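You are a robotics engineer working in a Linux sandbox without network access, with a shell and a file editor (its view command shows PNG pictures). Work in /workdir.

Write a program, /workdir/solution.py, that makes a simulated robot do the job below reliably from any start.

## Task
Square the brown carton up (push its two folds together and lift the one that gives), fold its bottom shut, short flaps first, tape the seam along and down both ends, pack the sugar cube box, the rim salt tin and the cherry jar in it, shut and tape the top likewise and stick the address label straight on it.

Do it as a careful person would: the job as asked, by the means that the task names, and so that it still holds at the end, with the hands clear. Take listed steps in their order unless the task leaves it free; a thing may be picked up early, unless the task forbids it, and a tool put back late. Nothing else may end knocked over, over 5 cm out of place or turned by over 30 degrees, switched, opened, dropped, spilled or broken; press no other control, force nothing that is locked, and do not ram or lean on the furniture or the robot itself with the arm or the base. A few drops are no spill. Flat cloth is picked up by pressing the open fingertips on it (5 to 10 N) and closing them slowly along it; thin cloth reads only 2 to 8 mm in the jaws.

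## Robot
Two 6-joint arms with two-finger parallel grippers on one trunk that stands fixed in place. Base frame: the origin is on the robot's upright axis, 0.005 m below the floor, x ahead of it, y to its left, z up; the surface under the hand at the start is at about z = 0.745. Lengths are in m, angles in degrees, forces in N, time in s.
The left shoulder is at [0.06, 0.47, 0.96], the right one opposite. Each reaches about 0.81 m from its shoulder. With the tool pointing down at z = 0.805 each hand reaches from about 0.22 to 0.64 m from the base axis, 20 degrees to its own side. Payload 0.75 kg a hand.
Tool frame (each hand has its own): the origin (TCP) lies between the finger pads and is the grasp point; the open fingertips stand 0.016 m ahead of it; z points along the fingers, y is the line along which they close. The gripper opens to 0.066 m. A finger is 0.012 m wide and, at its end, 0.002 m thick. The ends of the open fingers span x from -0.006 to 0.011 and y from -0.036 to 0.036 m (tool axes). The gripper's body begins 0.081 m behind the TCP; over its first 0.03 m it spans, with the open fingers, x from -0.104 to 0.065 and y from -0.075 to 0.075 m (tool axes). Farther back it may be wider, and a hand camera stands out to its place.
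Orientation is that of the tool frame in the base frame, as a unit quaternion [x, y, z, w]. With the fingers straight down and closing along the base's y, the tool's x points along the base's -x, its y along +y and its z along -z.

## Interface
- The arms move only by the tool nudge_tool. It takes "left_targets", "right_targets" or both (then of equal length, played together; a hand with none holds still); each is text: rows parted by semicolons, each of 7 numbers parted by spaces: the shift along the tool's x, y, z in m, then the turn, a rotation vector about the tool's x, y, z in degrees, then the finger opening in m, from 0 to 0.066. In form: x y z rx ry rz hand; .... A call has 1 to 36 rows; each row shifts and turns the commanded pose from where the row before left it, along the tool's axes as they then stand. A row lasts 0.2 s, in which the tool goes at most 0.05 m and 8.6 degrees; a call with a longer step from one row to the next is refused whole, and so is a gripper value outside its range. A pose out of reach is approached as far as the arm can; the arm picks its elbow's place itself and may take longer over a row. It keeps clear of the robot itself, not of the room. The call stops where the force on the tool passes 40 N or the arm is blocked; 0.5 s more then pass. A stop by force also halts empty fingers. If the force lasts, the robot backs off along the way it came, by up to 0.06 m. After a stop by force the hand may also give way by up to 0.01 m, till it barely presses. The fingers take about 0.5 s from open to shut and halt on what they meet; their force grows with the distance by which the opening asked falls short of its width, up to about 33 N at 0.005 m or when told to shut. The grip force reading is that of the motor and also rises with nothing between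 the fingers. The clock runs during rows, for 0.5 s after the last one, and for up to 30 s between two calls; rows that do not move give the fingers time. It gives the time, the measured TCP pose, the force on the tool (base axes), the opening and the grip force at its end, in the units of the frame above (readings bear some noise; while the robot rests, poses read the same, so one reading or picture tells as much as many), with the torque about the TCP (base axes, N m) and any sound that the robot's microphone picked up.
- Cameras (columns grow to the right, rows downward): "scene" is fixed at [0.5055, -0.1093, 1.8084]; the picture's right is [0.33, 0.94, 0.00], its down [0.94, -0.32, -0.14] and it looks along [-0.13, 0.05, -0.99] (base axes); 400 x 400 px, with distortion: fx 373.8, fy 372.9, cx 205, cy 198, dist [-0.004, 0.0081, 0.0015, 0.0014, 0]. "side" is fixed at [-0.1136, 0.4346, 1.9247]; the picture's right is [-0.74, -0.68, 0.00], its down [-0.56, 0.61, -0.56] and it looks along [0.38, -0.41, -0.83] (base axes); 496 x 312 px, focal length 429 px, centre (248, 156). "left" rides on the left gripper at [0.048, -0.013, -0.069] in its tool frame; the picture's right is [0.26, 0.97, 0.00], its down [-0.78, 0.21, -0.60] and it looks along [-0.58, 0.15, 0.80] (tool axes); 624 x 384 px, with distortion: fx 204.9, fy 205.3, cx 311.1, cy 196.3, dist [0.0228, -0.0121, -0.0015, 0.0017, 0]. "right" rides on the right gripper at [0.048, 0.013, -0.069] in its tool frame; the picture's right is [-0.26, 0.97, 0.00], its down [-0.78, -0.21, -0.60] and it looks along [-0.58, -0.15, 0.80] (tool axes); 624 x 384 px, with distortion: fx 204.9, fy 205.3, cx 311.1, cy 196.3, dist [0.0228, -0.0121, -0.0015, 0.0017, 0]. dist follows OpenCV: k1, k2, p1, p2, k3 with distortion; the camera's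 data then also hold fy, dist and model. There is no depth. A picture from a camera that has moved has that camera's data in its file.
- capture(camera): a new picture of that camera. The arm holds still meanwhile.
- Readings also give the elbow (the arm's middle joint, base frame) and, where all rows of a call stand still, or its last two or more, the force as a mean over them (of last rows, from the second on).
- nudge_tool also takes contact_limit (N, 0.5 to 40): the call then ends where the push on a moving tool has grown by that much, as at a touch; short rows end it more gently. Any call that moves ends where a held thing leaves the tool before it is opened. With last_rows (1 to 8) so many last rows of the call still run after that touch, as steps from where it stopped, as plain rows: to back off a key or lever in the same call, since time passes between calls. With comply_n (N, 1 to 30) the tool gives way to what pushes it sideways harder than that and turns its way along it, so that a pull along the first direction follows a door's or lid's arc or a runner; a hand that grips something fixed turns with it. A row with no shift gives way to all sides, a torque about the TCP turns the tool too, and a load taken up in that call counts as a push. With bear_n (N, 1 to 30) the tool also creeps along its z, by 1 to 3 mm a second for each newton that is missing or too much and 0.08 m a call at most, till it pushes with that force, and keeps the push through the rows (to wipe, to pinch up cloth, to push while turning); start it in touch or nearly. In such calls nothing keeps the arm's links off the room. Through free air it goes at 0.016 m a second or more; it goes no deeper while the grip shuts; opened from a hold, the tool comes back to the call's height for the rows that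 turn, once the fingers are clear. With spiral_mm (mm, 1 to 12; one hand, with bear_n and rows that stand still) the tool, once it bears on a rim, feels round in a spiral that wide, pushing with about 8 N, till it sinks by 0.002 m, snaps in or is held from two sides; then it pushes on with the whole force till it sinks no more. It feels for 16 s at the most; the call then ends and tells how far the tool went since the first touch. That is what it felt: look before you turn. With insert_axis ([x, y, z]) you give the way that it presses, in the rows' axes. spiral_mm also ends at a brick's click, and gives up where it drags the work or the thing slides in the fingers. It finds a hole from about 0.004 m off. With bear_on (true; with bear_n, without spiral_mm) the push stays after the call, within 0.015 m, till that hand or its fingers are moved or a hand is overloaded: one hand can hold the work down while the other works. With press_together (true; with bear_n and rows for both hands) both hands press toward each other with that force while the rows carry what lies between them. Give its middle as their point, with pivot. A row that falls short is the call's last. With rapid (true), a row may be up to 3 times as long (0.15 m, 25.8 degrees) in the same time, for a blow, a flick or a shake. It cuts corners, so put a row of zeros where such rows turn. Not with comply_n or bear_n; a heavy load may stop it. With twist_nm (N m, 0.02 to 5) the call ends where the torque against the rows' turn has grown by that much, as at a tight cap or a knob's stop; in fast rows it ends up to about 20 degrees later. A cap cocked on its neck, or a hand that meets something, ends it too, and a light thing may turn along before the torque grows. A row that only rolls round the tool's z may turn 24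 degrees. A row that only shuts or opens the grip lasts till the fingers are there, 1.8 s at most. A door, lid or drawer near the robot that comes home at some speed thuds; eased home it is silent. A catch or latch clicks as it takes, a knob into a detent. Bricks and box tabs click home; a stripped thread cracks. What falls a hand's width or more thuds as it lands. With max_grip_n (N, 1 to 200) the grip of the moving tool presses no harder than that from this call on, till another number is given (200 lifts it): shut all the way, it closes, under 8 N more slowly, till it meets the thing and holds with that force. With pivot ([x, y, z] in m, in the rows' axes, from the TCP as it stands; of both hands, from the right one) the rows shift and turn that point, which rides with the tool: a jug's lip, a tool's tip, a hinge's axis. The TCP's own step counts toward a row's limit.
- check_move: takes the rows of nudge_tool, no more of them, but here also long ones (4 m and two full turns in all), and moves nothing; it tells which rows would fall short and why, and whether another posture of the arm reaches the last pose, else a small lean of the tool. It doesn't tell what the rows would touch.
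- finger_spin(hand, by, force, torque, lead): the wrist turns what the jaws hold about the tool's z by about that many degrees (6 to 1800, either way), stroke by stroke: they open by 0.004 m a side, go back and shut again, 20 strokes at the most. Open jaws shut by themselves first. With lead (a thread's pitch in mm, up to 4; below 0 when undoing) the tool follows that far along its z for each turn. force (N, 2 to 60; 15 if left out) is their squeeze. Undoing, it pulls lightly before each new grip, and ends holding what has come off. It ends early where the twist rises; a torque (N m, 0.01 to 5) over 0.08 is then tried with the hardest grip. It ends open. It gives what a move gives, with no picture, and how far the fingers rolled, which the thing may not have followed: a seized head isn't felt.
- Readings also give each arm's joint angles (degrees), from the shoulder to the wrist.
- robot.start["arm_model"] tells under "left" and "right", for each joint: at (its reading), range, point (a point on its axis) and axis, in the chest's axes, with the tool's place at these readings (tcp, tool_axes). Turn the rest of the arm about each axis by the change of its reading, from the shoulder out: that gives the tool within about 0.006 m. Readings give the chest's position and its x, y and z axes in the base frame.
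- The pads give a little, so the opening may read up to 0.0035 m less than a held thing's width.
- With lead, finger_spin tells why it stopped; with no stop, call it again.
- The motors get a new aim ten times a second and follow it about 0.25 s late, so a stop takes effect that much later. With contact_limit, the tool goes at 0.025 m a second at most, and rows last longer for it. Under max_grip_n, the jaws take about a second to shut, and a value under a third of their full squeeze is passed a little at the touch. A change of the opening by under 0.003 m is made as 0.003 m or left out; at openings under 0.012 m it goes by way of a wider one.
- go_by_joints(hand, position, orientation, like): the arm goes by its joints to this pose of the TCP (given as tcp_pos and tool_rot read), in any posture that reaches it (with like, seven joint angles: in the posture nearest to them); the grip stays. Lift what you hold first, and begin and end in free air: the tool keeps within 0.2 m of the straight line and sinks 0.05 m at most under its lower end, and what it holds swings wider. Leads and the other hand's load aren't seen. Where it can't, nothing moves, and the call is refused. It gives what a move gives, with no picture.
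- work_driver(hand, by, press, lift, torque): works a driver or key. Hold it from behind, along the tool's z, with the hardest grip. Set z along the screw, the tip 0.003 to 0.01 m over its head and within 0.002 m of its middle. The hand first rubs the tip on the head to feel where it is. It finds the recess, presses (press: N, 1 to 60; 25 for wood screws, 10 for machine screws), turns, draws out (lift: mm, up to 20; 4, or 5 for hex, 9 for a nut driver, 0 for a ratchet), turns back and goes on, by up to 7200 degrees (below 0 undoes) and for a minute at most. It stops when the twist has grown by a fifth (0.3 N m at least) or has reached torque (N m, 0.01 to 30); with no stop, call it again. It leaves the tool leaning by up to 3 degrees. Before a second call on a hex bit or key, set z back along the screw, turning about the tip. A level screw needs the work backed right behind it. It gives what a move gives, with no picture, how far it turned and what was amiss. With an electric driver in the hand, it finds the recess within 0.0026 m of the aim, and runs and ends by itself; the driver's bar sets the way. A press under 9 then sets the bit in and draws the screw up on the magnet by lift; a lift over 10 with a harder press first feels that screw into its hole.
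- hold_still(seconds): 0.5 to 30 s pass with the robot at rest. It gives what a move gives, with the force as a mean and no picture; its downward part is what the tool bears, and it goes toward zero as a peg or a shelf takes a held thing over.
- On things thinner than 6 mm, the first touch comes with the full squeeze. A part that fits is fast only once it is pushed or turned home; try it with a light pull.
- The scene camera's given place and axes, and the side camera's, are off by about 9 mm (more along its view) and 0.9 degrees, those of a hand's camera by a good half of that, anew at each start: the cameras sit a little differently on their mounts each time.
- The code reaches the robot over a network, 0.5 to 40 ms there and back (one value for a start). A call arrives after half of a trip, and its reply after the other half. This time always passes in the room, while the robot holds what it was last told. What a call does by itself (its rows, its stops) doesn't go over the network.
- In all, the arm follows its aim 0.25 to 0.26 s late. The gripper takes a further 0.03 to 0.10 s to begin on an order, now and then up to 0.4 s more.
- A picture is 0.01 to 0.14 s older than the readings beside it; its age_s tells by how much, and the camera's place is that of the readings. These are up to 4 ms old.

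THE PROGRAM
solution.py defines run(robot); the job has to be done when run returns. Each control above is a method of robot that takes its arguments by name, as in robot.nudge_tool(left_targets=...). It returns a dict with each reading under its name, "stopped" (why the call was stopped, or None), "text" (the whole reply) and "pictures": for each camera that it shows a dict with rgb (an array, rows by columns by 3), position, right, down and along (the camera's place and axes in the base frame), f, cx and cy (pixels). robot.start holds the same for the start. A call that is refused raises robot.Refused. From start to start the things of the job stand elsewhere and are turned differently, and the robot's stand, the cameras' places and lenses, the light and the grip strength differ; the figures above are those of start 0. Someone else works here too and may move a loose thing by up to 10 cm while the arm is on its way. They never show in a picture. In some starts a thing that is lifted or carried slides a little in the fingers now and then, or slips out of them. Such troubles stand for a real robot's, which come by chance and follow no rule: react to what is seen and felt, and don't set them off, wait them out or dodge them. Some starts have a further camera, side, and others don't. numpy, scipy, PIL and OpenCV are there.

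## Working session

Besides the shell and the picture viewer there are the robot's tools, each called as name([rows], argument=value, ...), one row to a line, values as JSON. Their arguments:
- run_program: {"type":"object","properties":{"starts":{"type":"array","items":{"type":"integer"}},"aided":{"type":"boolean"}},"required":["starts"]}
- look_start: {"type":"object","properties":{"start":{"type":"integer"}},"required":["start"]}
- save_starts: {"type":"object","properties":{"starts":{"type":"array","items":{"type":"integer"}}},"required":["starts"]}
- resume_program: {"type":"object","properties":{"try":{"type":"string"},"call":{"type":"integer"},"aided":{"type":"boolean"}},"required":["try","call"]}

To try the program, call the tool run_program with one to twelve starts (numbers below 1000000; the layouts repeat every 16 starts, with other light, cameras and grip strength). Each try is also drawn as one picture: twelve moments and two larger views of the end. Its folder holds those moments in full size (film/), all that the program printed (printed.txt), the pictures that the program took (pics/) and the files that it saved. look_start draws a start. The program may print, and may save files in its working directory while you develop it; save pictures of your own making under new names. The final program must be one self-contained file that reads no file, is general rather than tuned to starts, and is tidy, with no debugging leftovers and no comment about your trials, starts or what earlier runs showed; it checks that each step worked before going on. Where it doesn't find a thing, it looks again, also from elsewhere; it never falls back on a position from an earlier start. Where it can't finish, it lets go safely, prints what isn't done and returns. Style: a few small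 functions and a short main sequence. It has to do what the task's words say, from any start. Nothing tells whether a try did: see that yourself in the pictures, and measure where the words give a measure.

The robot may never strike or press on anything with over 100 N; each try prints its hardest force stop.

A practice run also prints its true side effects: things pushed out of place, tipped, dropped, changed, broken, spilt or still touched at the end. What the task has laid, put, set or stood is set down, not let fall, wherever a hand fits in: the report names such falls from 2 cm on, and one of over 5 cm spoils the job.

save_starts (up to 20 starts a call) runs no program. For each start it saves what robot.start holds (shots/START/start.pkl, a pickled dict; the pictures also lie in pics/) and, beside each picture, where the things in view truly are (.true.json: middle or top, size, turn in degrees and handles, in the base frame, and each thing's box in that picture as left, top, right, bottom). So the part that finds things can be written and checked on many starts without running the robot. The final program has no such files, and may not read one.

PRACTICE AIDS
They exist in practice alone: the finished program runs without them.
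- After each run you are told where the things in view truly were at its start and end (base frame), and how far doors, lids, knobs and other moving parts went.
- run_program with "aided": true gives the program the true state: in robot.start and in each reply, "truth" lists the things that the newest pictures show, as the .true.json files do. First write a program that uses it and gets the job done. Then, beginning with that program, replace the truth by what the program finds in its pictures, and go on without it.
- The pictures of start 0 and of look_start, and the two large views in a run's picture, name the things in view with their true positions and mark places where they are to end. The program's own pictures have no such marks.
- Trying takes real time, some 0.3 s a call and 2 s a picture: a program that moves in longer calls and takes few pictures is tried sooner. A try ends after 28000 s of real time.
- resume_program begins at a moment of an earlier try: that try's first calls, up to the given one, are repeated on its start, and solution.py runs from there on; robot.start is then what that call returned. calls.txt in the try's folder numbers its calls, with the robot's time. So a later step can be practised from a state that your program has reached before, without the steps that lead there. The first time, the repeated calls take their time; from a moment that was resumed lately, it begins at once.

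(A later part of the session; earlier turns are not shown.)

```bash
cd /workdir; cat src/25_eyes.py src/28_cell.py
```

```text
# ---------------------------------------------------------------- the survey

SURVEY = [((0.37, 0.12, 1.1, -90, 90, -60), (0.42, -0.34, 1.11, -40, 50, 30)),
          ((0.3, 0.06, 1.03, -30, 80, -30), (0.43, -0.46, 1.0, 0, 100, 90)),
          ((0.26, 0.21, 1.02, -50, 90, -60), (0.28, -0.28, 0.99, 20, 90, 30)),
          ((0.27, 0.08, 1.03, -30, 30, 90), (0.31, -0.31, 1.0, 0, 60, -30)),
          ((0.39, 0.23, 1.09, -40, 100, 60), (0.41, -0.37, 0.99, -10, 30, -90)),
          ((0.26, 0.07, 0.96, -70, 80, 90), (0.44, -0.33, 1.06, 50, 100, -60)),
          ((0.43, 0.02, 0.97, -70, 50, 60), (0.28, -0.44, 1.0, 90, 30, 90)),
          ((0.38, 0.23, 0.98, -70, 50, -30), (0.26, -0.53, 1.06, 20, 50, 0))]
FINGER_CORNERS = np.array([(0.0067, -0.0339, 0.016), (0.0067, 0.0339, 0.016)])


def finger_corners(views):
    """The pixels at which a hand's camera shows the far corners of its open fingertips."""
    view = views[0]
    brightest = np.exp(np.max([view.tone[..., 0] for view in views], 0))
    hand = view.pose @ inverse(view.camera.seat)
    corners = []
    for corner in FINGER_CORNERS:
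        expected, beyond = view.project(apply(hand, [corner, corner * (1.07, 0.99, 1.06)]))
        pixels = (expected + grid(np.arange(-36, 37), np.arange(-36, 37))).astype(int)
        values = brightest[pixels[:, 1], pixels[:, 0]]
        dark = pixels[values < np.percentile(values, [1, 80]) @ (0.6, 0.4)]
        ahead = dark @ unit(beyond - expected)
        corners.append(dark[ahead > ahead.max() - 1].mean(0))
    return np.array(corners)


def calibrate(views, rough):
    """Learns the errors of all cameras and joints from the flat carton's outline. Gives its exact place."""
    albums = {view.camera: [other for other in views if other.camera is view.camera] for view in views}
    inside = apply(rough, grid(np.linspace(-0.11, 0.11, 12), np.linspace(-0.25, 0.08, 16), [0]))
    for camera, album in albums.items():
        tones = np.vstack([sample(view.tone, view.project(inside)) for view in album])
        camera.card = np.median(tones[tones @ WARM > 0.38], 0)
    seats = {camera: camera.seat for camera in albums}
    fingers = {album[0]: finger_corners(album) for camera, album in albums.items() if camera.arm}

    def body(numbers):
        for camera, errors in zip(albums, numbers[4:].reshape(-1, 12)):
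            camera.seat = seats[camera] @ twist(errors[:6])
            if camera.arm:
                camera.arm.offset = errors[6:]
        for view in views:
            view.settle()
        return apply(rough @ place(*numbers[:4]), FLAT)

    def finger_misses():
        return 3 * np.ravel([view.project(apply(view.pose @ inverse(view.camera.seat), FINGER_CORNERS)) - pixels
                             for view, pixels in fingers.items()])

    on_arm = (0.008, 0.008, 0.012, 0.012, 0.012, 0.012, 0.02, 0.012, 0.012, 0.06, 0.03, 0.03)
    fixed = (0.008, 0.008, 0.015, 0.02, 0.02, 0.02, 0, 0, 0, 0, 0, 0)
    spread = np.hstack([(0.1, 0.1, 0.005, 20)] + [on_arm if camera.arm else fixed for camera in albums])
    numbers, _ = fit_edges(views, body, spread, (36, 24, 14, 8, 5, 4), finger_misses)
    body(numbers)
    return rough @ place(*numbers[:4])


class Cell(Rig):
    """The robot with its cameras and what it knows of its table."""

    def __init__(self, robot):
        super().__init__(robot)
        self.cameras = {arm: Camera(arm.side if arm else "scene", robot.start, arm) for arm in (*self.arms, None)}
        self.things = known_things()
        self.carton = self.things.pop("flat")
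        self.table = self.gun_home = self.views = None
        self.daring = 0.0

    def besides(self, *things):
        return [thing for thing in (self.carton, *self.things.values()) if thing not in things]

    def leave(self, room):
        """Tells a rehearsal of a margin."""

    def fill(self, points, radii=0.0):
        """Tells a rehearsal that something will pass through these points."""

    def avoid(self, arm, thing):
        """Tells a rehearsal that a hand should now be clear of a thing which it touches at other times."""

    def stand(self, points):
        """Tells a rehearsal that these points need the table under them."""

    def holds(self, arm, low, high, name):
        require(low < arm.width < high, "the hand does not hold the " + name)

    def put_back(self, arm):
        """Sets a hand's load down where it was taken."""
        path = arm.climb(arm.taken, arm.fk(arm.taken)[2, 3] + 0.105)
        if apart(arm.aim, arm.fk(arm.taken))[0] > 0.12:
            self.descend({arm: path[-1]})
        self.swing({arm: arm.taken}, 0.6)
        arm.load = NO_LOAD
        self.jaws(arm, min(arm.width + 0.024, OPEN))
        self.play({arm: path})

    def let_go(self, *arms):
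        """Frees hands after a step that went wrong, as far as they can move."""
        for arm in arms:
            arm.push = np.zeros(3)
            with contextlib.suppress(Failed):
                if arm.load is not NO_LOAD and not arm.lost_load:
                    self.put_back(arm)
                arm.load = NO_LOAD
                self.jaws(arm, max(arm.grip, 0.02))
                self.move({arm: [shift(z=0.01) @ arm.aim @ shift(z=-0.03)]})
            with contextlib.suppress(Failed):
                self.park(arm)

    def feel(self, steps, count, give, free=np.inf):
        """Moves hands on by small steps until they lag by `give` more than in free air. Gives their lag in free air."""
        def lag():
            return sum(arm.lag @ unit(step) for arm, step in steps.items())

        for _ in range(count):
            if lag() > free + give:
                return free
            self.move({arm: [shift(*step) @ arm.aim] for arm, step in steps.items()})
            free = min(free, lag())
        raise Failed("the fingers met nothing")

    def touch_table(self, arm):
        """Corrects an arm's height by touching the table."""
        lever = np.linalg.norm((arm.aim[:3, 3] - arm.shoulder)[:2])
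        self.feel({arm: -0.004 * lever * Z}, 20, 0.001 + 0.015 * lever ** 2)
        corners = apply(arm.pose, grid((-0.006, 0.006), (-arm.grip / 2, arm.grip / 2), [0.016]))
        error = corners[:, 2].min() - self.carton.pose[2, 3]
        require(error < 0.006, "the fingers do not get down to the table")
        arm.shoulder, arm.sent, arm.goal = arm.shoulder - error * Z, shift(z=-error) @ arm.sent, arm.reading

    def look(self, *arms):
        self.wait()
        return [self.cameras[arm].look(self.robot) for arm in arms]

    def watch(self, arms, point, distance, swerve=0):
        """Turns empty hands toward a point from some distance."""
        self.rise(*arms)
        for arm in arms:
            arm.grip = OPEN
        self.enter({arm: [viewpoint(arm, point, distance, swerve)] for arm in arms})

    def find(self, thing, views, near, reach, arms):
        """Finds a thing in several views, and looks again from elsewhere while they do not show it."""
        swerves = [-25, 25, 0]
        while not (len(views) > 1 and thing.spot(views, near, reach)):
            require(swerves, "the %s is not to be seen" % thing.name)
            self.watch(arms, near, 0.36, swerves.pop())
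            views += self.look(*arms, None)

    def confirm(self, arm, thing):
        """Takes a last look at a thing under the hand. Fails, after finding it anew, if it has been moved."""
        before, views = thing.pose, self.look(arm)
        seen = thing.spot(views, before[:3, 3], 0.06, yaw_of(before))
        if not seen or np.any(np.greater(apart(before, thing.pose), (0.018, 12))):
            self.find(thing, views, before[:3, 3], 0.2, [arm])
            raise Failed("the %s has been moved" % thing.name)

    def locate(self, *shapes, arms=None):
        """Finds the carton near where it should be, in the first of these shapes unless another fits clearly better."""
        arms, views = arms or self.arms, []
        for swerve in (0, 25, -25):
            self.watch(arms, apply(shapes[0].pose, 0.06 * Z), 0.37, swerve)
            views += self.look(*arms, None)
            fits = [fit_carton(views, shape) for shape in shapes]
            best = np.argmax([hits * (0.87 if i else 1) for i, (*_, hits) in enumerate(fits)])
            if fits[best][2] > 25 * len(views):
                self.carton, self.views = shapes[best], views
                self.carton.pose, self.carton.skew, _ = fits[best]
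                return self.carton
        raise Failed("the carton is not to be seen")

    def shows(self, marks):
        """Whether the carton had these marks on it when it was last located."""
        (x, y, z), steps = self.carton.frame[:3, 3], span(0.008, 0.004)
        return search(self.views, marks, z, x + steps, y + steps, [yaw_of(self.carton.pose)])[1] > 0.4


def viewpoint(arm, point, distance, swerve):
    """A pose within easy reach in which the hand points at a point."""
    bearing = np.degrees(np.arctan2(*(point - arm.shoulder)[1::-1])) + swerve
    for dip in (62, 52, 72, 44, 82, 36, 92):
        pose = tool(point, bearing, dip) @ shift(0.12 * distance, 0, -distance)
        if any(arm.leeway([q]) > 0.01 and (arm.chain(q)[1][3] - arm.shoulder) @ heading(bearing) > 0.1
               for q in arm.postures(pose)):
            break
    return pose


def fit_carton(views, carton):
    """The carton's pose and skew in degrees as the views show it, and how many points of its outline agree."""
    poses = around(carton.pose, span(0.12, 0.015), span(0.12, 0.015), span(28, 7))
    corners, scores = np.array([apply(pose, carton.corners) for pose in poses]), np.zeros(len(poses))
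    for view in views:
        mixes, _, normals = outline(view, corners[0])
        pixels = view.project(mixes @ corners)
        distances = np.linalg.norm(mixes @ corners[0] - view.pose[:3, 3], axis=1)
        for gap in (0.008, 0.02):
            step = normals * gap * view.camera.focal / distances[:, None]
            inner, outer = (sample(view.figure, pixels + side * step) for side in (-1, 1))
            scores += np.nansum(inner - outer, 1) + np.nansum(np.minimum(inner - 0.7, 0), 1)
    rough = poses[np.argmax(scores)]

    def body(numbers):
        x, y, yaw, skew = numbers
        return apply(rough @ place(x, y, 0, yaw), carton.corners + np.radians(skew) * carton.shear)

    (x, y, yaw, skew), hits = fit_edges(views, body, np.array([0.02, 0.02, 8, 5]), (14, 8, 5, 4))
    return rough @ place(x, y, 0, yaw), skew, hits


def find_table(views, things):
    """An outline around the things that keeps well inside the table, which is paler than card and than the floor."""
    middles = np.array([thing.pose[:3, 3] for thing in things])
    xs, ys = (np.arange(row.min() - reach, row.max() + reach, 0.01) for row, reach in zip(middles.T, (0.25, 0.14)))
    spots = grid(xs, ys, middles[:1, 2]).reshape(len(xs), len(ys), 3)
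    tones = np.array([sample(view.tone, view.project(spots)) - view.camera.card for view in views])
    brown, pale = tones @ WARM > -0.2, (tones @ WARM < -0.2) & (tones @ BRIGHT > 0)
    inside = cv2.erode((pale.sum(0) > 2 * brown.sum(0) + 1).astype(np.uint8), np.ones((5, 5))) > 0
    return cv2.convexHull(np.r_[spots[inside], middles][:, :2].astype(np.float32))


def survey(cell):
    """Looks over the whole table, calibrates the robot and finds everything."""
    for arm in cell.arms:
        cell.resync(arm)
    cell.rise(*cell.arms)
    views = []
    for i, pair in enumerate(SURVEY):
        cell.swing({arm: arm.postures(tool(view[:3], *view[3:]))[0] for arm, view in zip(cell.arms, pair)})
        views += cell.look(*cell.arms, *[None] * (i % 6 == 1))
    flat = cell.carton
    cell.find(flat, views, np.array([0.38, -0.16, 0.74]), 0.24, cell.arms)
    flat.pose = calibrate(views, flat.pose)
    for name, thing in cell.things.items():
        x, y = {"gun": (0.45, -0.58), "leaflet": (0.7, -0.25)}.get(name, (0.45, 0.18))
        cell.find(thing, views, np.array([x, y, flat.pose[2, 3]]), 0.32, [cell.left if y > 0 else cell.right])
    cell.table, cell.gun_home = find_table(views, cell.besides()), cell.things["gun"].pose
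```

```bash
cd /workdir; cat src/30_plan.py src/40_carton.py
```

```text
# ---------------------------------------------------------------- planning

AMPLE = 0.015
ROBOT_BASE = [(-0.3, -0.8, 0.78), (0.186, 0.8, 0.846)]


class Rehearsal(Rig):
    """Goes through motions in thought and keeps the least room that they leave. Fails where that gets too small."""

    def __init__(self, cell, things, least):
        self.arms = self.left, self.right = [copy.copy(arm) for arm in cell.arms]
        self.cell, self.things, self.least, self.room = cell, things, least, AMPLE
        solids = [(np.eye(4), np.array(ROBOT_BASE))] + [(thing.pose, box) for thing in things for box in thing.boxes]
        self.frames = np.array([inverse(pose @ shift(*box.mean(0))) for pose, box in solids])
        self.halves = np.array([np.diff(box, axis=0) / 2 for _, box in solids])

    def leave(self, room):
        self.room = min(self.room, room + self.cell.daring)
        require(self.room > self.least, "there is no room")

    def also(self, motion, options, things=None):
        """Counts the room that a separate motion has at best."""
        self.leave(rehearse(self.cell, motion, options, self.things if things is None else things, self.least)[1])

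    def fill(self, points, radii=0.0):
        out = np.abs(points @ self.frames[:, :3, :3].transpose(0, 2, 1) + self.frames[:, None, :3, 3]) - self.halves
        self.leave(np.min(np.linalg.norm(np.maximum(out, 0), axis=2) + np.minimum(out.max(2), 0) - radii))

    def avoid(self, arm, thing):
        other, balls = Rehearsal(self.cell, [thing], self.least), arm.balls(arm.q)
        other.fill(balls[:, :3], balls[:, 3])
        self.leave(other.room)

    def stand(self, points):
        self.leave(min(cv2.pointPolygonTest(self.cell.table, (x, y), True) for x, y, _ in points) - 0.005)

    def look(self, *arms):
        return []

    def confirm(self, arm, thing):
        pass

    def holds(self, arm, low, high, name):
        pass

    def feel(self, steps, count, give, free=None):
        self.move({arm: [shift(*count / 3 * step) @ arm.aim] for arm, step in steps.items()})

    def touch_table(self, arm):
        self.stand([arm.aim[:3, 3]])
        self.move({arm: [shift(z=-0.012) @ arm.aim]})

    def trace(self, routes, step, degrees):
        paths = super().trace(routes, 0.03, 12)
        self.leave(min(arm.leeway([arm.q, *path]) for arm, path in paths.items()))
        return paths

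    def play(self, paths, **options):
        for arm, path in paths.items():
            balls = np.vstack([arm.balls(q) for q in path])
            self.fill(balls[:, :3], balls[:, 3])
            self.jump(arm, path[-1])
        left, right = (arm.balls(arm.q) for arm in self.arms)
        self.leave(0.005 + np.min(np.linalg.norm(left[:, None, :3] - right[:, :3], axis=2) - left[:, 3:] - right[:, 3]))

    def jump(self, arm, q):
        arm.goal = arm.reading = q - arm.offset
        return True

    def swing(self, goals, degrees=None):
        super().swing(goals, 15)


def rehearse(cell, motion, options, things, least=-0.004):
    """The best option for a motion among some things, and the room it leaves. The less room, the more are tried."""
    best = None
    for i, option in enumerate(options):
        rehearsal = Rehearsal(cell, things, least)
        with contextlib.suppress(Failed):
            motion(rehearsal, *option)
            best, least = (option, rehearsal.room), rehearsal.room + 0.001
        if best and least >= 0.8 * AMPLE * 0.99 ** i:
            break
    if not best:
        raise Cramped("there is no room to " + motion.__name__.replace("_", " "))
    return best


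def possible(cell, motion, options, things, least):
    try:
        return rehearse(cell, motion, options, things, least)[0]
    except Failed:
        return None


def choose(cell, motion, options, things, least=-0.004):
    return rehearse(cell, motion, options, things, least)[0]


def perform(cell, motion, options, things, least=-0.004):
    option = choose(cell, motion, options, things, least)
    motion(cell, *option)
    return option


# ---------------------------------------------------------------- squaring and turning the carton

ACROSS, ASLANT = (-82, -74, -90, -66, -98), (-48, -56, -40, -60, -64)


def at_left_fold(flat, dip, z, lean=0):
    return flat @ shift(0, 0.125, z) @ turn(Y, -lean) @ tips((0, 0, 0), -90, dip)


def at_left_wall(flat, angle):
    """The fingertips on their way up the left wall when that has risen by an angle, the far one leading at first."""
    height, dip, lead = (np.interp(angle, (52, 70, 90, 116), row)
                         for row in ((0.014, 0.045, 0.078, 0.078), (77, 62, 45, 36), (1, 0.7, 0, 0)))
    point = (0.012, 0.119, 0.0035) + height * heading(-90, -angle) + 0.005 * heading(90, angle - 90)
    return flat @ shift(*point) @ turn(Y, -28 * lead) @ tips((0, 0, 0), -90, dip, 35 * lead) @ shift(y=-0.015)


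def astride_fold(flat, angle, inward=0.0, swivel=80):
    """The hand with one finger against the right fold and one over the top wall, when the fold is open by an angle.

    While the carton is nearly flat the hand swivels, so that the finger's hard side pushes rather than its pad.
    Later it tilts the other finger clear, so that the corner does not wedge between the two."""
    swivel, tilt = np.interp(angle, (25, 55), (swivel, 0)), np.interp(angle, (50, 76, 108, 120), (12, 19, 19, 13))
    cos, sin, _ = heading(angle)
    under = min(0.002 - 0.0035 * sin, (0.01 * cos - 0.0035) / sin)
    y = -0.12 - (0.17 - inward) * cos + under - 0.0067 * np.sin(np.radians(swivel))
    return flat @ tips((0, y, max((0.17 - inward) * sin - 0.006, 0.003)), 90 - swivel, 90 - tilt, 90) @ shift(y=OPEN / 2)


def meet_folds(rig, flat, gap, swivel, dip=77, lean=0):
    """Sets the left fingers down at a gap from the flat carton's left fold and pushes it nearly there.

    Gives the pose in which it would touch them."""
    left, right = rig.arms
    left.grip, right.grip = 0.03 - 0.0008 * lean, OPEN
    stops = [at_left_fold(flat @ shift(y=gap), dip, z, lean) for z in (0.03, 0.012, 0)]
    meets = [astride_fold(flat @ shift(0, y, z), 2, 0, swivel)
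             for y, z in ((-0.014, 0.025), (-0.014, 0.006), (-0.014, 0), (gap - 0.009, 0))]
    rig.enter({left: stops, right: meets})
    rig.move({left: stops[1:2], right: meets[1:2]}, step=0.007)
    for arm in rig.arms:
        rig.touch_table(arm)
    rig.move({right: meets[2:]}, step=0.007)
    return flat @ shift(y=gap)


def slide_flat(rig, flat, end, gap, lean, dip, x):
    """Slides the flat carton over the table, held lightly by its folds."""
    left, right = rig.arms
    rig.fill(apply(flat.pose @ shift(y=gap - 0.009 - AMPLE), flat.points[flat.points[:, 1] > 0]))
    for share in (0.5, 1):
        rig.fill(apply(between(flat.pose, end, share), 0.92 * flat.points))
    start, end = meet_folds(rig, flat.pose @ shift(x), gap, 0, dip, lean), end @ shift(x)
    rig.feel({left: -1e-6 * start[:3, 1], right: 0.002 * start[:3, 1]}, 14, 0.003)
    rig.move({left: [at_left_fold(end, 77, 0.0015)], right: [end @ inverse(start) @ right.aim]}, step=0.005, degrees=2)
    rig.move({right: [astride_fold(end, 4, -0.015, 0)]}, step=0.006)


def lift_fold(rig, flat):
    """Pushes the flat carton's folds together, ever harder, and lifts the right one till it gives. Gives the effort."""
    left, right = rig.arms

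    def reach(*stages):
        rig.move({right: [astride_fold(flat, *stage) for stage in stages]}, step=0.004)
        return np.linalg.norm(apply(left.pose, (0, 0, 0.016)) - apply(right.pose, (0, -OPEN / 2, 0.008)))

    width = reach((2, 0.012))
    for effort in (1, 1.35, 1.7, 2):
        if reach((8, 0.025 * effort), (14, 0.025 * effort), (22, 0.015 * effort), (32, 0.01 * effort)) < width - 0.005:
            return effort
    reach((3, 0.008), (3, -0.015))
    raise Failed("the fold did not give")


def bend_past_square(rig, flat):
    """Leans the walls over as far as they go, so that they spring back to square."""
    left, right = rig.arms
    rig.fill(apply(flat @ shift(y=0.119) @ turn(X, 45), grid(span(UNFOLDED, 0.035), np.arange(0.02, 0.171, 0.025), [0])))
    rig.bear(right, 6)
    rig.move({left: [left.aim @ shift(z=-0.02), flat @ tips((0, 0.27, 0.2), -90, 40)]}, step=0.02)
    rig.move({right: [astride_fold(flat, angle) for angle in (120, 126, 132, 137, 137, 137)]}, step=0.008)
    right.push = np.zeros(3)
    back = [astride_fold(flat @ shift(z=0.0004 * (135 - angle)), angle) for angle in range(135, 84, -10)]
    rig.move({right: back}, step=0.008)


def open_flat(rig, flat, x, away):
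    """Opens the flat carton into a square tube, which slides `away` to the right meanwhile. Gives the tube's pose."""
    left, right = rig.arms
    flat = meet_folds(rig, flat @ shift(x), 0.009, 80)
    end = flat @ shift(y=-away)
    rig.fill(apply(flat @ shift(-x), grid((-UNFOLDED, UNFOLDED), np.linspace(-0.25, 0.05, 7), (0.01, 0.06, 0.11))))
    rig.stand(apply(end @ shift(-x), ring(0.07, 0, count=4)))
    effort = lift_fold(rig, flat)
    rig.move({left: [flat @ turn(Y, -lean, (-0.015, 0, 0)) @ at_left_fold(np.eye(4), 77, 0) for lean in (0, 28)],
              right: [astride_fold(flat, *stage) for stage in ((44, 0.006 * effort), (50, 0.005 * effort))]},
             step=0.006, degrees=3.5)
    for angle, lead in zip(range(52, 117, 8), (0, 3, 5, 5, 5, 5, 4, 2, 0)):
        stage = between(flat, end, (angle - 52) / 64)
        goals = {left: at_left_wall(stage, angle), right: astride_fold(stage, angle + lead)}
        rig.move({arm: [shift(*arm.lag[:2]) @ goal] for arm, goal in goals.items()}, step=0.007, degrees=3.5)
    bend_past_square(rig, end)
    return end @ shift(-x) @ turn(Z, -90)


def lay_out(cell):
    """Brings the flat carton to where both hands have room to open it. Gives the way to open it there."""
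    flat, things, aways = cell.carton, cell.besides(cell.carton), (0.03, 0.06, 0.09, 0.12)

    def holds(end):
        return itertools.product([flat], [end], (0.009, 0.035, 0.06, 0.09), (0, 15, 28), (77, 98), (0, -0.035, 0.035))

    def open_the_carton(rig, end, away):
        open_flat(rig, end, 0, away)
        rig.also(slide_flat, holds(end))

    for least in (0.006, 0.001, -0.003, -0.006):
        cell.locate(flat)
        way = possible(cell, open_flat, itertools.product([flat.pose], (0, -0.025, 0.025), aways), things, least)
        if way:
            return way
        end, _ = make_room(cell, open_the_carton, itertools.product(work_places(flat, (5, 15, -5)), aways[1:3]))
        perform(cell, slide_flat, holds(end), things)
        flat.pose = end
    raise Failed("the flat carton does not slide")


def square_up(cell):
    """Opens the flat carton into a tube that lies on its side."""
    flat = cell.carton
    tube = cell.locate(Carton(open_flat(cell, *lay_out(cell)), 90, UNFOLDED, UNFOLDED), flat)
    require(tube is not flat and abs(tube.skew) < 15, "the carton did not open")


def carry(rig, holds, frames, grips, squeeze):
    """Presses the carton between the hands and takes it through some frames, taking up at the second what it has given.

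    `holds` gives the hands' routes at a gap from it."""
    left, right = rig.arms
    left.grip, right.grip = grips
    rig.enter(holds(frames, 0.024))
    gap, free = 0.007, np.inf
    for frame, count in zip(frames, (21, 7)):
        along = frame[:3, 0]
        rig.move(holds([frame], gap), step=0.007, degrees=4)
        free = rig.feel({left: 0.001 * along, right: -0.001 * along}, count, squeeze, free)
        gap = (right.aim - holds([frame], 0)[right][0])[:3, 3] @ along
    rig.move(holds(frames[2:], gap), step=0.007, degrees=4)
    rig.move(holds(frames[-1:], 0.028), step=0.007)


def roll_over(rig, carton, goal, spot, high, aside, level=45):
    """Lifts the carton between the fingertips, rolls it over a little aside of `goal` and sets it down as that.

    The end walls are held at a spot (y, z). Both hands roll with the carton; the left is level at the roll so named."""
    left, right = rig.arms
    rig.stand(apply(goal.pose, goal.corners * 0.6))
    rolls = [Carton(shift(y=aside) @ goal.pose, angle, *carton.ends) for angle in np.linspace(carton.roll, goal.roll, 13)]
    stages = [(carton, 0), (carton, 0.012), (carton, high), (rolls[0], high),
              *((stage, 0.018) for stage in (*rolls, goal)), (goal, -0.001)]
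    frames = [shift(z=lift) @ stage.frame for stage, lift in stages]
    for frame in (between(*frames[2:4], 0.5), *frames[3:]):
        rig.fill(apply(frame @ inverse(carton.stance), carton.points), 0.004)

    def holds(frames, gap):
        half = np.array([LONG + gap, 0.0008 * carton.skew, 0])
        middle = np.r_[np.radians(carton.skew) * spot[0], spot]
        rolled = [frame @ tips(middle + half, 180, 0, 180) for frame in frames]
        return {left: [tips(apply(frame, middle - half), yaw_of(frame), 8, roll_of(frame @ turn(X, -level)))
                       for frame in frames],
                right: [pose @ turn(Y, -8 * pose[2, 0], (0, 0, 0.016)) for pose in rolled]}

    carry(rig, holds, frames, *((0, 0.022), 0.0075) if SHUT in carton.ends else ((0, OPEN), 0.0065))


def slide(rig, carton, end, corner, dip, aslant):
    """Slides the standing carton over the table, held by its end walls, or by two corners once it is upright."""
    left, right = rig.arms
    route = [between(carton.pose, end, share) for share in np.linspace(0, 1, 5)]
    rig.stand(apply(end, carton.corners * 0.6))
    rig.fill(np.vstack([apply(pose, carton.points) for pose in route[1:]]))
    diagonal = turn(Z, -np.degrees(np.arctan2(corner * WIDE, LONG)))

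    def by_walls(frames, gap):
        return {left: [frame @ tips((-LONG - gap, 0, 0.03), 0, dip) for frame in frames],
                right: [frame @ tips((LONG + gap + 0.006, 0, 0.03), 0, 112) for frame in frames]}

    def by_corners(frames, gap):
        def astride(yaw, dip):
            point = (-LONG, corner * WIDE, 0.03) + OPEN / 2 * heading(corner * (yaw - 90))
            return shift(-gap) @ inverse(diagonal) @ tips(point, -corner * yaw, dip)

        return {left: [frame @ astride(aslant, dip) for frame in frames],
                right: [frame @ turn(Z, 180) @ astride(aslant, 57 - aslant / 2) for frame in frames]}

    middles = [shift(z=carton.stance[2, 3]) @ pose for pose in route]
    if carton.ends[0] == SHUT:
        carry(rig, by_corners, [middle @ diagonal for middle in middles], (OPEN, OPEN), 0.008)
    else:
        carry(rig, by_walls, middles, (0, OPEN), 0.007 if SHUT in carton.ends else 0.0035)


def work_places(carton, yaws):
    """Places for the carton between the two arms, the handiest first."""
    return around(place(0.38, -0.18, carton.pose[2, 3], yaws[0]), np.arange(-0.06, 0.13, 0.02), span(0.125, 0.025),
                  np.subtract(yaws, yaws[0]))


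def stand_on_end(cell):
    """Stands the tube up with its bottom flaps on top."""
    def stand_it_up(rig, carton, goal, *way):
        room_to_crease(rig, goal)
        roll_over(rig, carton, goal, *way)

    carton = cell.carton
    goals = [Carton(pose, 0, *carton.ends) for pose in work_places(carton, ACROSS)]
    way = make_room(cell, stand_it_up, itertools.product([carton], goals, [(0.012, 0.03)], (0.02, 0.09), (0, -0.05)))
    roll_over(cell, *way)
    require(cell.locate(way[1], carton) is way[1], "the carton did not roll over")


def which_side(cell, carton):
    """Tells on which side a taped carton lies, by where the tape comes down its left end wall."""
    view = next(view for view in cell.views if view.camera.arm is cell.left)
    tail = grid([-LONG], span(0.012, 0.006), (0.03, 0.038, 0.046))

    def warmth(lying):
        return np.nansum((sample(view.tone, view.project(apply(lying.frame, tail))) - view.camera.card) @ WARM)

    other = Carton(carton.pose @ shift(y=(UNFOLDED - SHUT) * np.sign(carton.roll)), -carton.roll, *carton.ends)
    return max(carton, other, key=warmth)


def turn_upright(cell):
    """Rolls the carton over onto its taped bottom."""
    def ways(carton):
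        return [(carton, Carton(carton.pose, 180 * side, *carton.ends), (0, -0.017), 0.02, aside, level * side)
                for level, aside, side in itertools.product((90, 145), (0, -0.04), (1, -1)) if side * carton.roll >= 0]

    def turn_it_over(rig, carton):
        room_to_crease(rig, Carton(carton.pose, 0, SHUT, UNFOLDED))
        rig.also(roll_over, ways(carton))

    if cell.carton.roll:
        cell.carton = which_side(cell, cell.carton)
    carton = bring_carton(cell, ACROSS, turn_it_over)
    _, goal, *_ = perform(cell, roll_over, ways(carton), cell.besides(carton))
    carton = cell.locate(*(Carton(goal.pose, roll, *goal.ends) for roll in (0, 90)))
    require(not carton.roll and not cell.shows(TAPED), "the carton did not roll over")
    cell.carton = Carton(carton.pose, 0, SHUT, UNFOLDED)
```

```bash
cd /workdir; cat src/45_flaps.py src/50_tape.py
```

```text
# ---------------------------------------------------------------- folding the flaps

def on_flap(inward, angle, reach, along, gap):
    """A point a gap outside the flap that folds along `inward`, when that is folded by an angle."""
    cos, sin = np.cos(np.radians(angle)), np.sin(np.radians(angle))
    hinge = -inward * (0.122, 0.087, 0) + Z * (0.056 if inward[1] else 0.0515) + along * np.abs(np.cross(Z, inward))
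    return hinge + reach * (sin * inward + cos * Z) + gap * (sin * Z - cos * inward)


def crease_short_flaps(rig, frame, fold, roll):
    """Folds both short flaps in by an angle and lets them spring back. With a roll, the right hand pushes with a pad."""
    left, right = rig.arms
    left.grip, right.grip = OPEN, 0.05 if roll else 0.0

    def left_tips(angle, gap):
        return tips(on_flap(X, angle, 0.064, 0, gap + 0.003), 0, np.interp(angle, (0, 30, 70), (3, 21, 55)))

    def right_tips(angle, gap):
        side = 0.002 if roll else np.interp(angle, (0, 90), (0.012, 0.003))
        reach = np.interp(angle, (0, 60), (0.068, 0.061))
        return shift(-right.grip / 2) @ tips(on_flap(-X, angle, reach, 0, gap + side), 0, 90, roll)

    def routes(stages):
        return {left: [frame @ left_tips(*stage) for stage in stages],
                right: [frame @ right_tips(*stage) for stage in stages]}

    folding = routes([(0, 0.022), *((angle, 0) for angle in range(0, fold + 1, 10))])
    rig.enter(folding)
    rig.move(folding, step=0.008)
    rig.move(routes([(angle, 0) for angle in range(fold, fold // 3, -12)]), step=0.008)
    rig.move({left: [shift(z=0.01) @ left.aim @ shift(z=-0.06)], right: [shift(z=0.07) @ right.aim]}, step=0.02)


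def press_front_flap(rig, frame, along):
    """Presses the front flap down with the right hand, which begins at some place along it and ends clear of the left."""
    def press(angle, gap=0.002):
        reach, aside = np.interp(angle, (40, 70), (0.071, 0.062)), np.interp(angle, (70, 80), (along, 0.05))
        return frame @ tips(on_flap(Y, angle, reach, aside, gap), 90, np.interp(angle, (0, 60, 80, 90), (45, 60, 60, 80)))

    right, route = rig.right, [press(0, 0.04), *map(press, range(0, 91, 10))]
    right.grip = 0.03
    rig.enter({right: route}, frame[2, 3] + 0.19)
    rig.move({right: route})


def press_back_flap(rig, frame):
    """Presses the back flap down with the left hand, which stays astride the seam and relieves the right."""
    left = rig.left
    route = [frame @ tips(on_flap(-Y, angle, 0.065, -0.048, gap), -28, 40) @ shift(y=-0.034)
             for angle, gap in ((25, 0.03), *((angle, 0.004) for angle in range(30, 91, 10)))]
    left.grip = OPEN
    rig.enter({left: route}, frame[2, 3] + 0.19)
    rig.move({left: route})
    rig.bear(left, 8)
    rig.rise(rig.right)


def fold_long_flaps(rig, frame):
    """Folds the long flaps over the short ones, which the right hand holds down meanwhile."""
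    left, right = rig.arms
    pinch = [frame @ shift(x, 0.087, 0.056) @ turn(X, angle) @ tips([0, 0, 0.06], 0, 12)
             for x, angle in ((-0.17, 0), *((-0.09, angle) for angle in range(0, 71, 10)))]
    wedge = [frame @ shift(0.065, y, z) @ turn(X, 30) @ tips([0, 0, 0], 0, 51, -90) @ shift(y=0.019)
             for y, z in ((0.027, 0.19), (0.027, 0.047), (0.013, 0.097), (0.013, 0.19))]
    left.grip, right.grip = 0.05, 0.036
    rig.enter({left: pinch}, frame[2, 3] + 0.1)
    rig.move({left: pinch[1:2]})
    rig.jaws(left, 0)
    rig.holds(left, 0.0005, 0.008, "flap")
    rig.enter({right: wedge}, frame[2, 3] + 0.19)
    rig.move({right: wedge[1:2]})
    rig.move({left: pinch[1:6]}, step=0.008, degrees=4)
    rig.move({right: wedge[2:]})
    rig.move({left: pinch[6:]}, step=0.008, degrees=4)
    press_front_flap(rig, frame, -0.07)
    rig.jaws(left, 0.02)
    rig.move({left: [left.aim @ shift(z=-0.07)]})
    press_back_flap(rig, frame)


def bring_carton(cell, yaws, work):
    """Slides the carton to the handiest place at one of these angles with room for some work on it, unless it has that.

    If one slide does not get it there, it is taken half of the way first."""
    carton = cell.carton

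    def ways(end, share):
        return [(carton, between(carton.pose, end, share), corner, dip, aslant)
                for corner in (1, -1) for dip, aslant in ((9, 45), (35, 45), (9, 25), (30, 25), (45, 30), (45, 18))]

    def work_on_the_carton(rig, end, share):
        rig.fill(apply(end, carton.points))
        work(rig, carton.at(end))
        rig.also(slide, ways(end, share))

    for least, worth in ((0.005, (0.015, 5)), (0.001, (0.008, 3)), *[(-0.003, (0.004, 2))] * 3):
        turned = min(yaws) - 6 < yaw_of(carton.pose) < max(yaws) + 6
        if turned and possible(cell, work, [(carton,)], cell.besides(carton), least):
            return carton
        try:
            end, share = make_room(cell, work_on_the_carton, itertools.product(work_places(carton, yaws), [1]))
        except Cramped:
            end, share = make_room(cell, work_on_the_carton, itertools.product(work_places(carton, yaws), [0.5]))
        if np.any(np.greater(apart(carton.pose, end), worth)):
            _, carton.pose, *_ = perform(cell, slide, ways(end, share), cell.besides(carton))
            cell.locate(carton)
        elif least < 0:
            return carton
    raise Cramped("the carton does not slide to where there is room")


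def creasings(carton):
    """The options for each pass over the short flaps. An untaped carton gets a gentle one first."""
    passes = ((30, (90, -90)), (110, [0]))[SHUT in carton.ends:]
    return [[(carton.frame, fold, roll) for roll in rolls] for fold, rolls in passes]


def room_to_crease(rig, carton):
    """Counts the room for creasing a carton that may come to stand a little turned."""
    for yaw in (4, -4):
        for options in creasings(carton.at(carton.pose @ turn(Z, yaw)))[::-1]:
            rig.also(crease_short_flaps, options)


def crease(cell):
    """Folds the short flaps at the carton's upper end."""
    carton = cell.carton
    for i in range(len(creasings(carton))):
        if not possible(cell, crease_short_flaps, creasings(carton)[i], cell.besides(carton), -0.001):
            bring_carton(cell, ACROSS, room_to_crease)
        perform(cell, crease_short_flaps, creasings(carton)[i], cell.besides(carton))
        cell.locate(carton)


def tapings(carton):
    return itertools.product([carton.frame], (118, 106), (0, 15, 30))


def room_to_tape(rig, *way):
    """Counts the room for taping with a gun that may droop in the fingers."""
    for droop in (22, 0):
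        hold_gun(rig.right, inverse(GUN_GRASP) @ turn(Y, droop, GUN_PADS))
        run_tape(rig, *way)


def place_for_taping(cell):
    """Brings the carton to where it can be shut, and taped even if the shutting shifts it a little."""
    def close(rig, carton):
        fold_long_flaps(rig, carton.frame)
        for stray in (np.eye(4), place(0.004, 0.012, 0, 4)):
            room_to_tape(rig, carton.frame @ stray, 106, 15)

    bring_carton(cell, ASLANT, close)


def shut(cell):
    """Folds the long flaps down; the left hand stays on them."""
    carton = cell.carton
    fold_long_flaps(cell, carton.frame)
    cell.locate(Carton(carton.pose, 0, carton.ends[0], SHUT), arms=[cell.right])


def flaps_down(left):
    """Whether the left hand bears on flaps that lie flat."""
    return left.push.any() and -0.012 < left.lag[2] < 0.009


def tape(cell):
    """Tapes the seam. Unless the flaps are held down where that can be done, the carton is first placed and shut anew."""
    carton, gun = cell.carton, cell.things["gun"]
    if not (flaps_down(cell.left) and possible(cell, room_to_tape, tapings(carton), cell.besides(carton, gun), -0.004)):
        cell.let_go(cell.left)
        cell.locate(carton)
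        if cell.shows(TAPED):
            return
        place_for_taping(cell)
        press_front_flap(cell, carton.frame, 0.05)
        press_back_flap(cell, carton.frame)
        cell.locate(carton, arms=[cell.right])
        require(flaps_down(cell.left), "the flaps do not go down")
    free(cell, gun, take_gun, lambda moved: [(moved,)])
    take_gun(cell, gun)
    perform(cell, run_tape, tapings(carton), cell.besides(carton, gun))
    cell.put_back(cell.right)
    cell.locate(carton)
    require(cell.shows(TAPED), "the tape is not on the seam")


# ---------------------------------------------------------------- the tape gun

GUN_GRASP = tips([-0.034, -0.019, 0.0186], 0, 56, 180)
GUN_PADS, GUN_HUB = (-0.033, 0, 0.022), ring(0.038, 0.053, 0.036, 0.008, 100)
GUN_BALLS = np.array([(0.01, 0, 0.029, 0), (-0.14, -0.019, 0.029, 0.018), (-0.1, -0.019, 0.029, 0.018),
                      (0.11, -0.025, 0.029, 0.028), (0.14, -0.051, 0.012, 0.013), (0.14, -0.051, 0.046, 0.013),
                      *((*point, 0.031) for point in ring(0.027, 0.029, 0.033, 0.008, 6))])
TAPED = [(line(-0.11, 0.11, 0, SHUT), line(-0.11, 0.11, y, SHUT), WARM, 0.25) for y in (-0.05, 0.05)]
ROLLER, ON_WALL, ON_TOP = shift(0.14, -0.051, 0.029), LONG + 0.0125, SHUT + 0.012


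def shove_gun(rig, gun, end, dip, roll):
    """Slides the tape gun over the table by its handle."""
    right, grasp = rig.right, tips([-0.052, -0.019, 0.018], 0, dip, roll)
    rig.stand(apply(end, [(0.033, 0.008, 0), (-0.04, 0.008, 0)]))
    right.grip = 0.05
    rig.enter({right: [shift(z=0.15) @ gun.pose @ grasp, gun.pose @ grasp, end @ grasp]})
    rig.confirm(right, gun)
    rig.move({right: [gun.pose @ shift(z=0.05) @ grasp, gun.pose @ grasp]})
    rig.jaws(right, 0)
    rig.holds(right, 0.015, 0.028, gun.name)
    rig.move({right: [between(gun.pose, end, share) @ grasp for share in (0.5, 1)]}, step=0.008, degrees=2)
    rig.jaws(right, 0.05)
    rig.move({right: [shift(z=0.15) @ end @ grasp]}, step=0.02)


def hold_gun(arm, seat):
    """Notes that a hand holds the tape gun at a pose in the tool's frame."""
    arm.held, arm.load = seat, (0.42, np.c_[apply(seat, GUN_BALLS[:, :3]), GUN_BALLS[:, 3]])


def check_gun(rig):
    """Measures how the tape gun has slid and swung in the fingers, by the outline of its roll's red hub."""
    right = rig.right
    rig.holds(right, 0.015, 0.028, "tape gun")
    for view in rig.look(right):
        view.figure = np.clip((view.tone - view.camera.card) @ RED / 0.5, 0, 1.1)
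        fits = []
        for rough in (-10, 0, 10, 20):
            def seat(numbers):
                return inverse(GUN_GRASP) @ shift(*numbers[:3]) @ turn(Y, rough + numbers[3], GUN_PADS)

            numbers, hits = fit_edges([view], lambda trial: apply(right.pose @ seat(trial), GUN_HUB),
                                      np.array([0.01, 0.004, 0.01, 10]), (36, 24, 14, 8, 5, 4))
            fits.append((hits, np.hypot(numbers[0] / 2, numbers[2]), seat(numbers * (1, 0, 1, 1))))
        hits, slid, seat = max(fits, key=lambda fit: fit[0])
        require(hits > 14 and slid < 0.012, "the tape gun has slipped in the fingers")
        hold_gun(right, seat)


def take_gun(rig, gun):
    """Lifts the tape gun by its handle, close to the roll."""
    right = rig.right
    right.grip = 0.045
    rig.enter({right: [gun.pose @ shift(-0.03, 0, 0.15) @ GUN_GRASP, gun.pose @ GUN_GRASP]})
    rig.confirm(right, gun)
    rig.move({right: [gun.pose @ shift(z=0.07) @ GUN_GRASP, gun.pose @ GUN_GRASP]})
    rig.settle(right)
    rig.jaws(right, 0)
    rig.holds(right, 0.015, 0.028, gun.name)
    right.taken = right.q
    hold_gun(right, inverse(GUN_GRASP))
    rig.move({right: [gun.pose @ shift(z=0.09) @ GUN_GRASP]}, step=0.008)
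    check_gun(rig)


def return_gun(cell):
    gun = cell.things["gun"]
    cell.find(gun, [], gun.pose[:3, 3], 0.1, [cell.right])
    if np.any(np.greater(apart(gun.pose, cell.gun_home), (0.025, 12))):
        perform(cell, remove, removals(gun, cell.gun_home), cell.besides(gun))
        gun.pose = cell.gun_home
        cell.confirm(cell.right, gun)


def roller_at(frame, seat, x, z, angle, push_x=0.0, push_z=0.0):
    """The hand's pose that has the gun's roller at (x, z) of the carton with its handle at an angle from the way it goes,
    allowing for how the grip gives under the roller's push."""
    handle = -heading(0, angle)
    roller = shift(x, 0, z)
    roller[:3, :3] = np.column_stack([-handle, np.cross(Y, handle), -Y])
    hand, push = roller @ inverse(seat @ ROLLER), np.array([push_x, 0, push_z])
    pads = apply(hand, (0, 0, 0.012))
    torque = np.cross(roller[:3, 3] - pads, push) @ hand[:3, 0]
    return frame @ shift(*0.002 * push) @ turn(hand[:3, 0], 20 * torque, pads) @ hand


def run_tape(rig, frame, angle, aside):
    """Rolls tape up the far end wall, along the seam and down the near one, and cuts it. The left hand holds the carton."""
    left, right = rig.arms
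    low = max(0.015, ROBOT_BASE[1][2] - 0.031 - frame[2, 3])
    onto = [(0.16, 0.12, 100), (0.155, 0.012, angle), (ON_WALL, 0.012, angle)]
    up = [(ON_WALL, 0.012, angle, -4.5), (ON_WALL, 0.048, angle, -4.5), (ON_WALL, ON_TOP, angle - 8, -3),
          (0.095, ON_TOP, 84, 0, -6), (0.06, ON_TOP, 80, 0, -6)]
    along = [(-0.122, ON_TOP, 80, 0, -6), (-0.122, ON_TOP, 78), (-0.13, ON_TOP, 45), (-0.141, 0.064, 25),
             (-0.142, 0.04, 22), (-ON_WALL, 0.04, 22, 4.5), (-ON_WALL, low, 22, 4.5)]
    cut = [(-0.142, low, 40), (-0.15, 0, 65), (-0.165, -0.015, 75)]

    def route(stages):
        return [roller_at(frame, right.held, *stage) for stage in stages]

    rig.enter({right: route(onto + up + along + cut)})
    check_gun(rig)
    rig.move({right: route(onto)})
    rig.leave(0.1 * (right.goal[2] - PUSHING_ELBOW))
    rig.bear(left, 18)
    rig.move({right: route(up)}, step=0.005, degrees=2.5)
    rig.bear(left, 0)
    holds = [frame @ tips([x, 0.066, 0.06], -35, 32, -30) for x in (-0.03, -0.05, -0.07)]
    left.grip, beside = 0.0, next((hold for hold in holds if left.postures(hold @ shift(z=0.006))), holds[-1])
    rig.move({left: [shift(z=0.025) @ left.aim, shift(z=0.02) @ beside, beside]})
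    rig.bear(left, 22)
    rig.move({right: route(along)}, step=0.005, degrees=2.5)
    away = frame @ shift(*-0.075 * heading(-aside)) @ inverse(frame) @ route(cut)[-1]
    rig.move({right: [*route(cut), away]}, step=0.006, degrees=3)
    rig.move({right: [shift(z=0.06) @ away, *route([(-0.17, 0.11, 75), (0.05, 0.12, 80)])]}, step=0.015)
    rig.bear(left, 0)
    rig.move({left: [shift(z=0.03) @ beside @ shift(z=-0.03)]})
```

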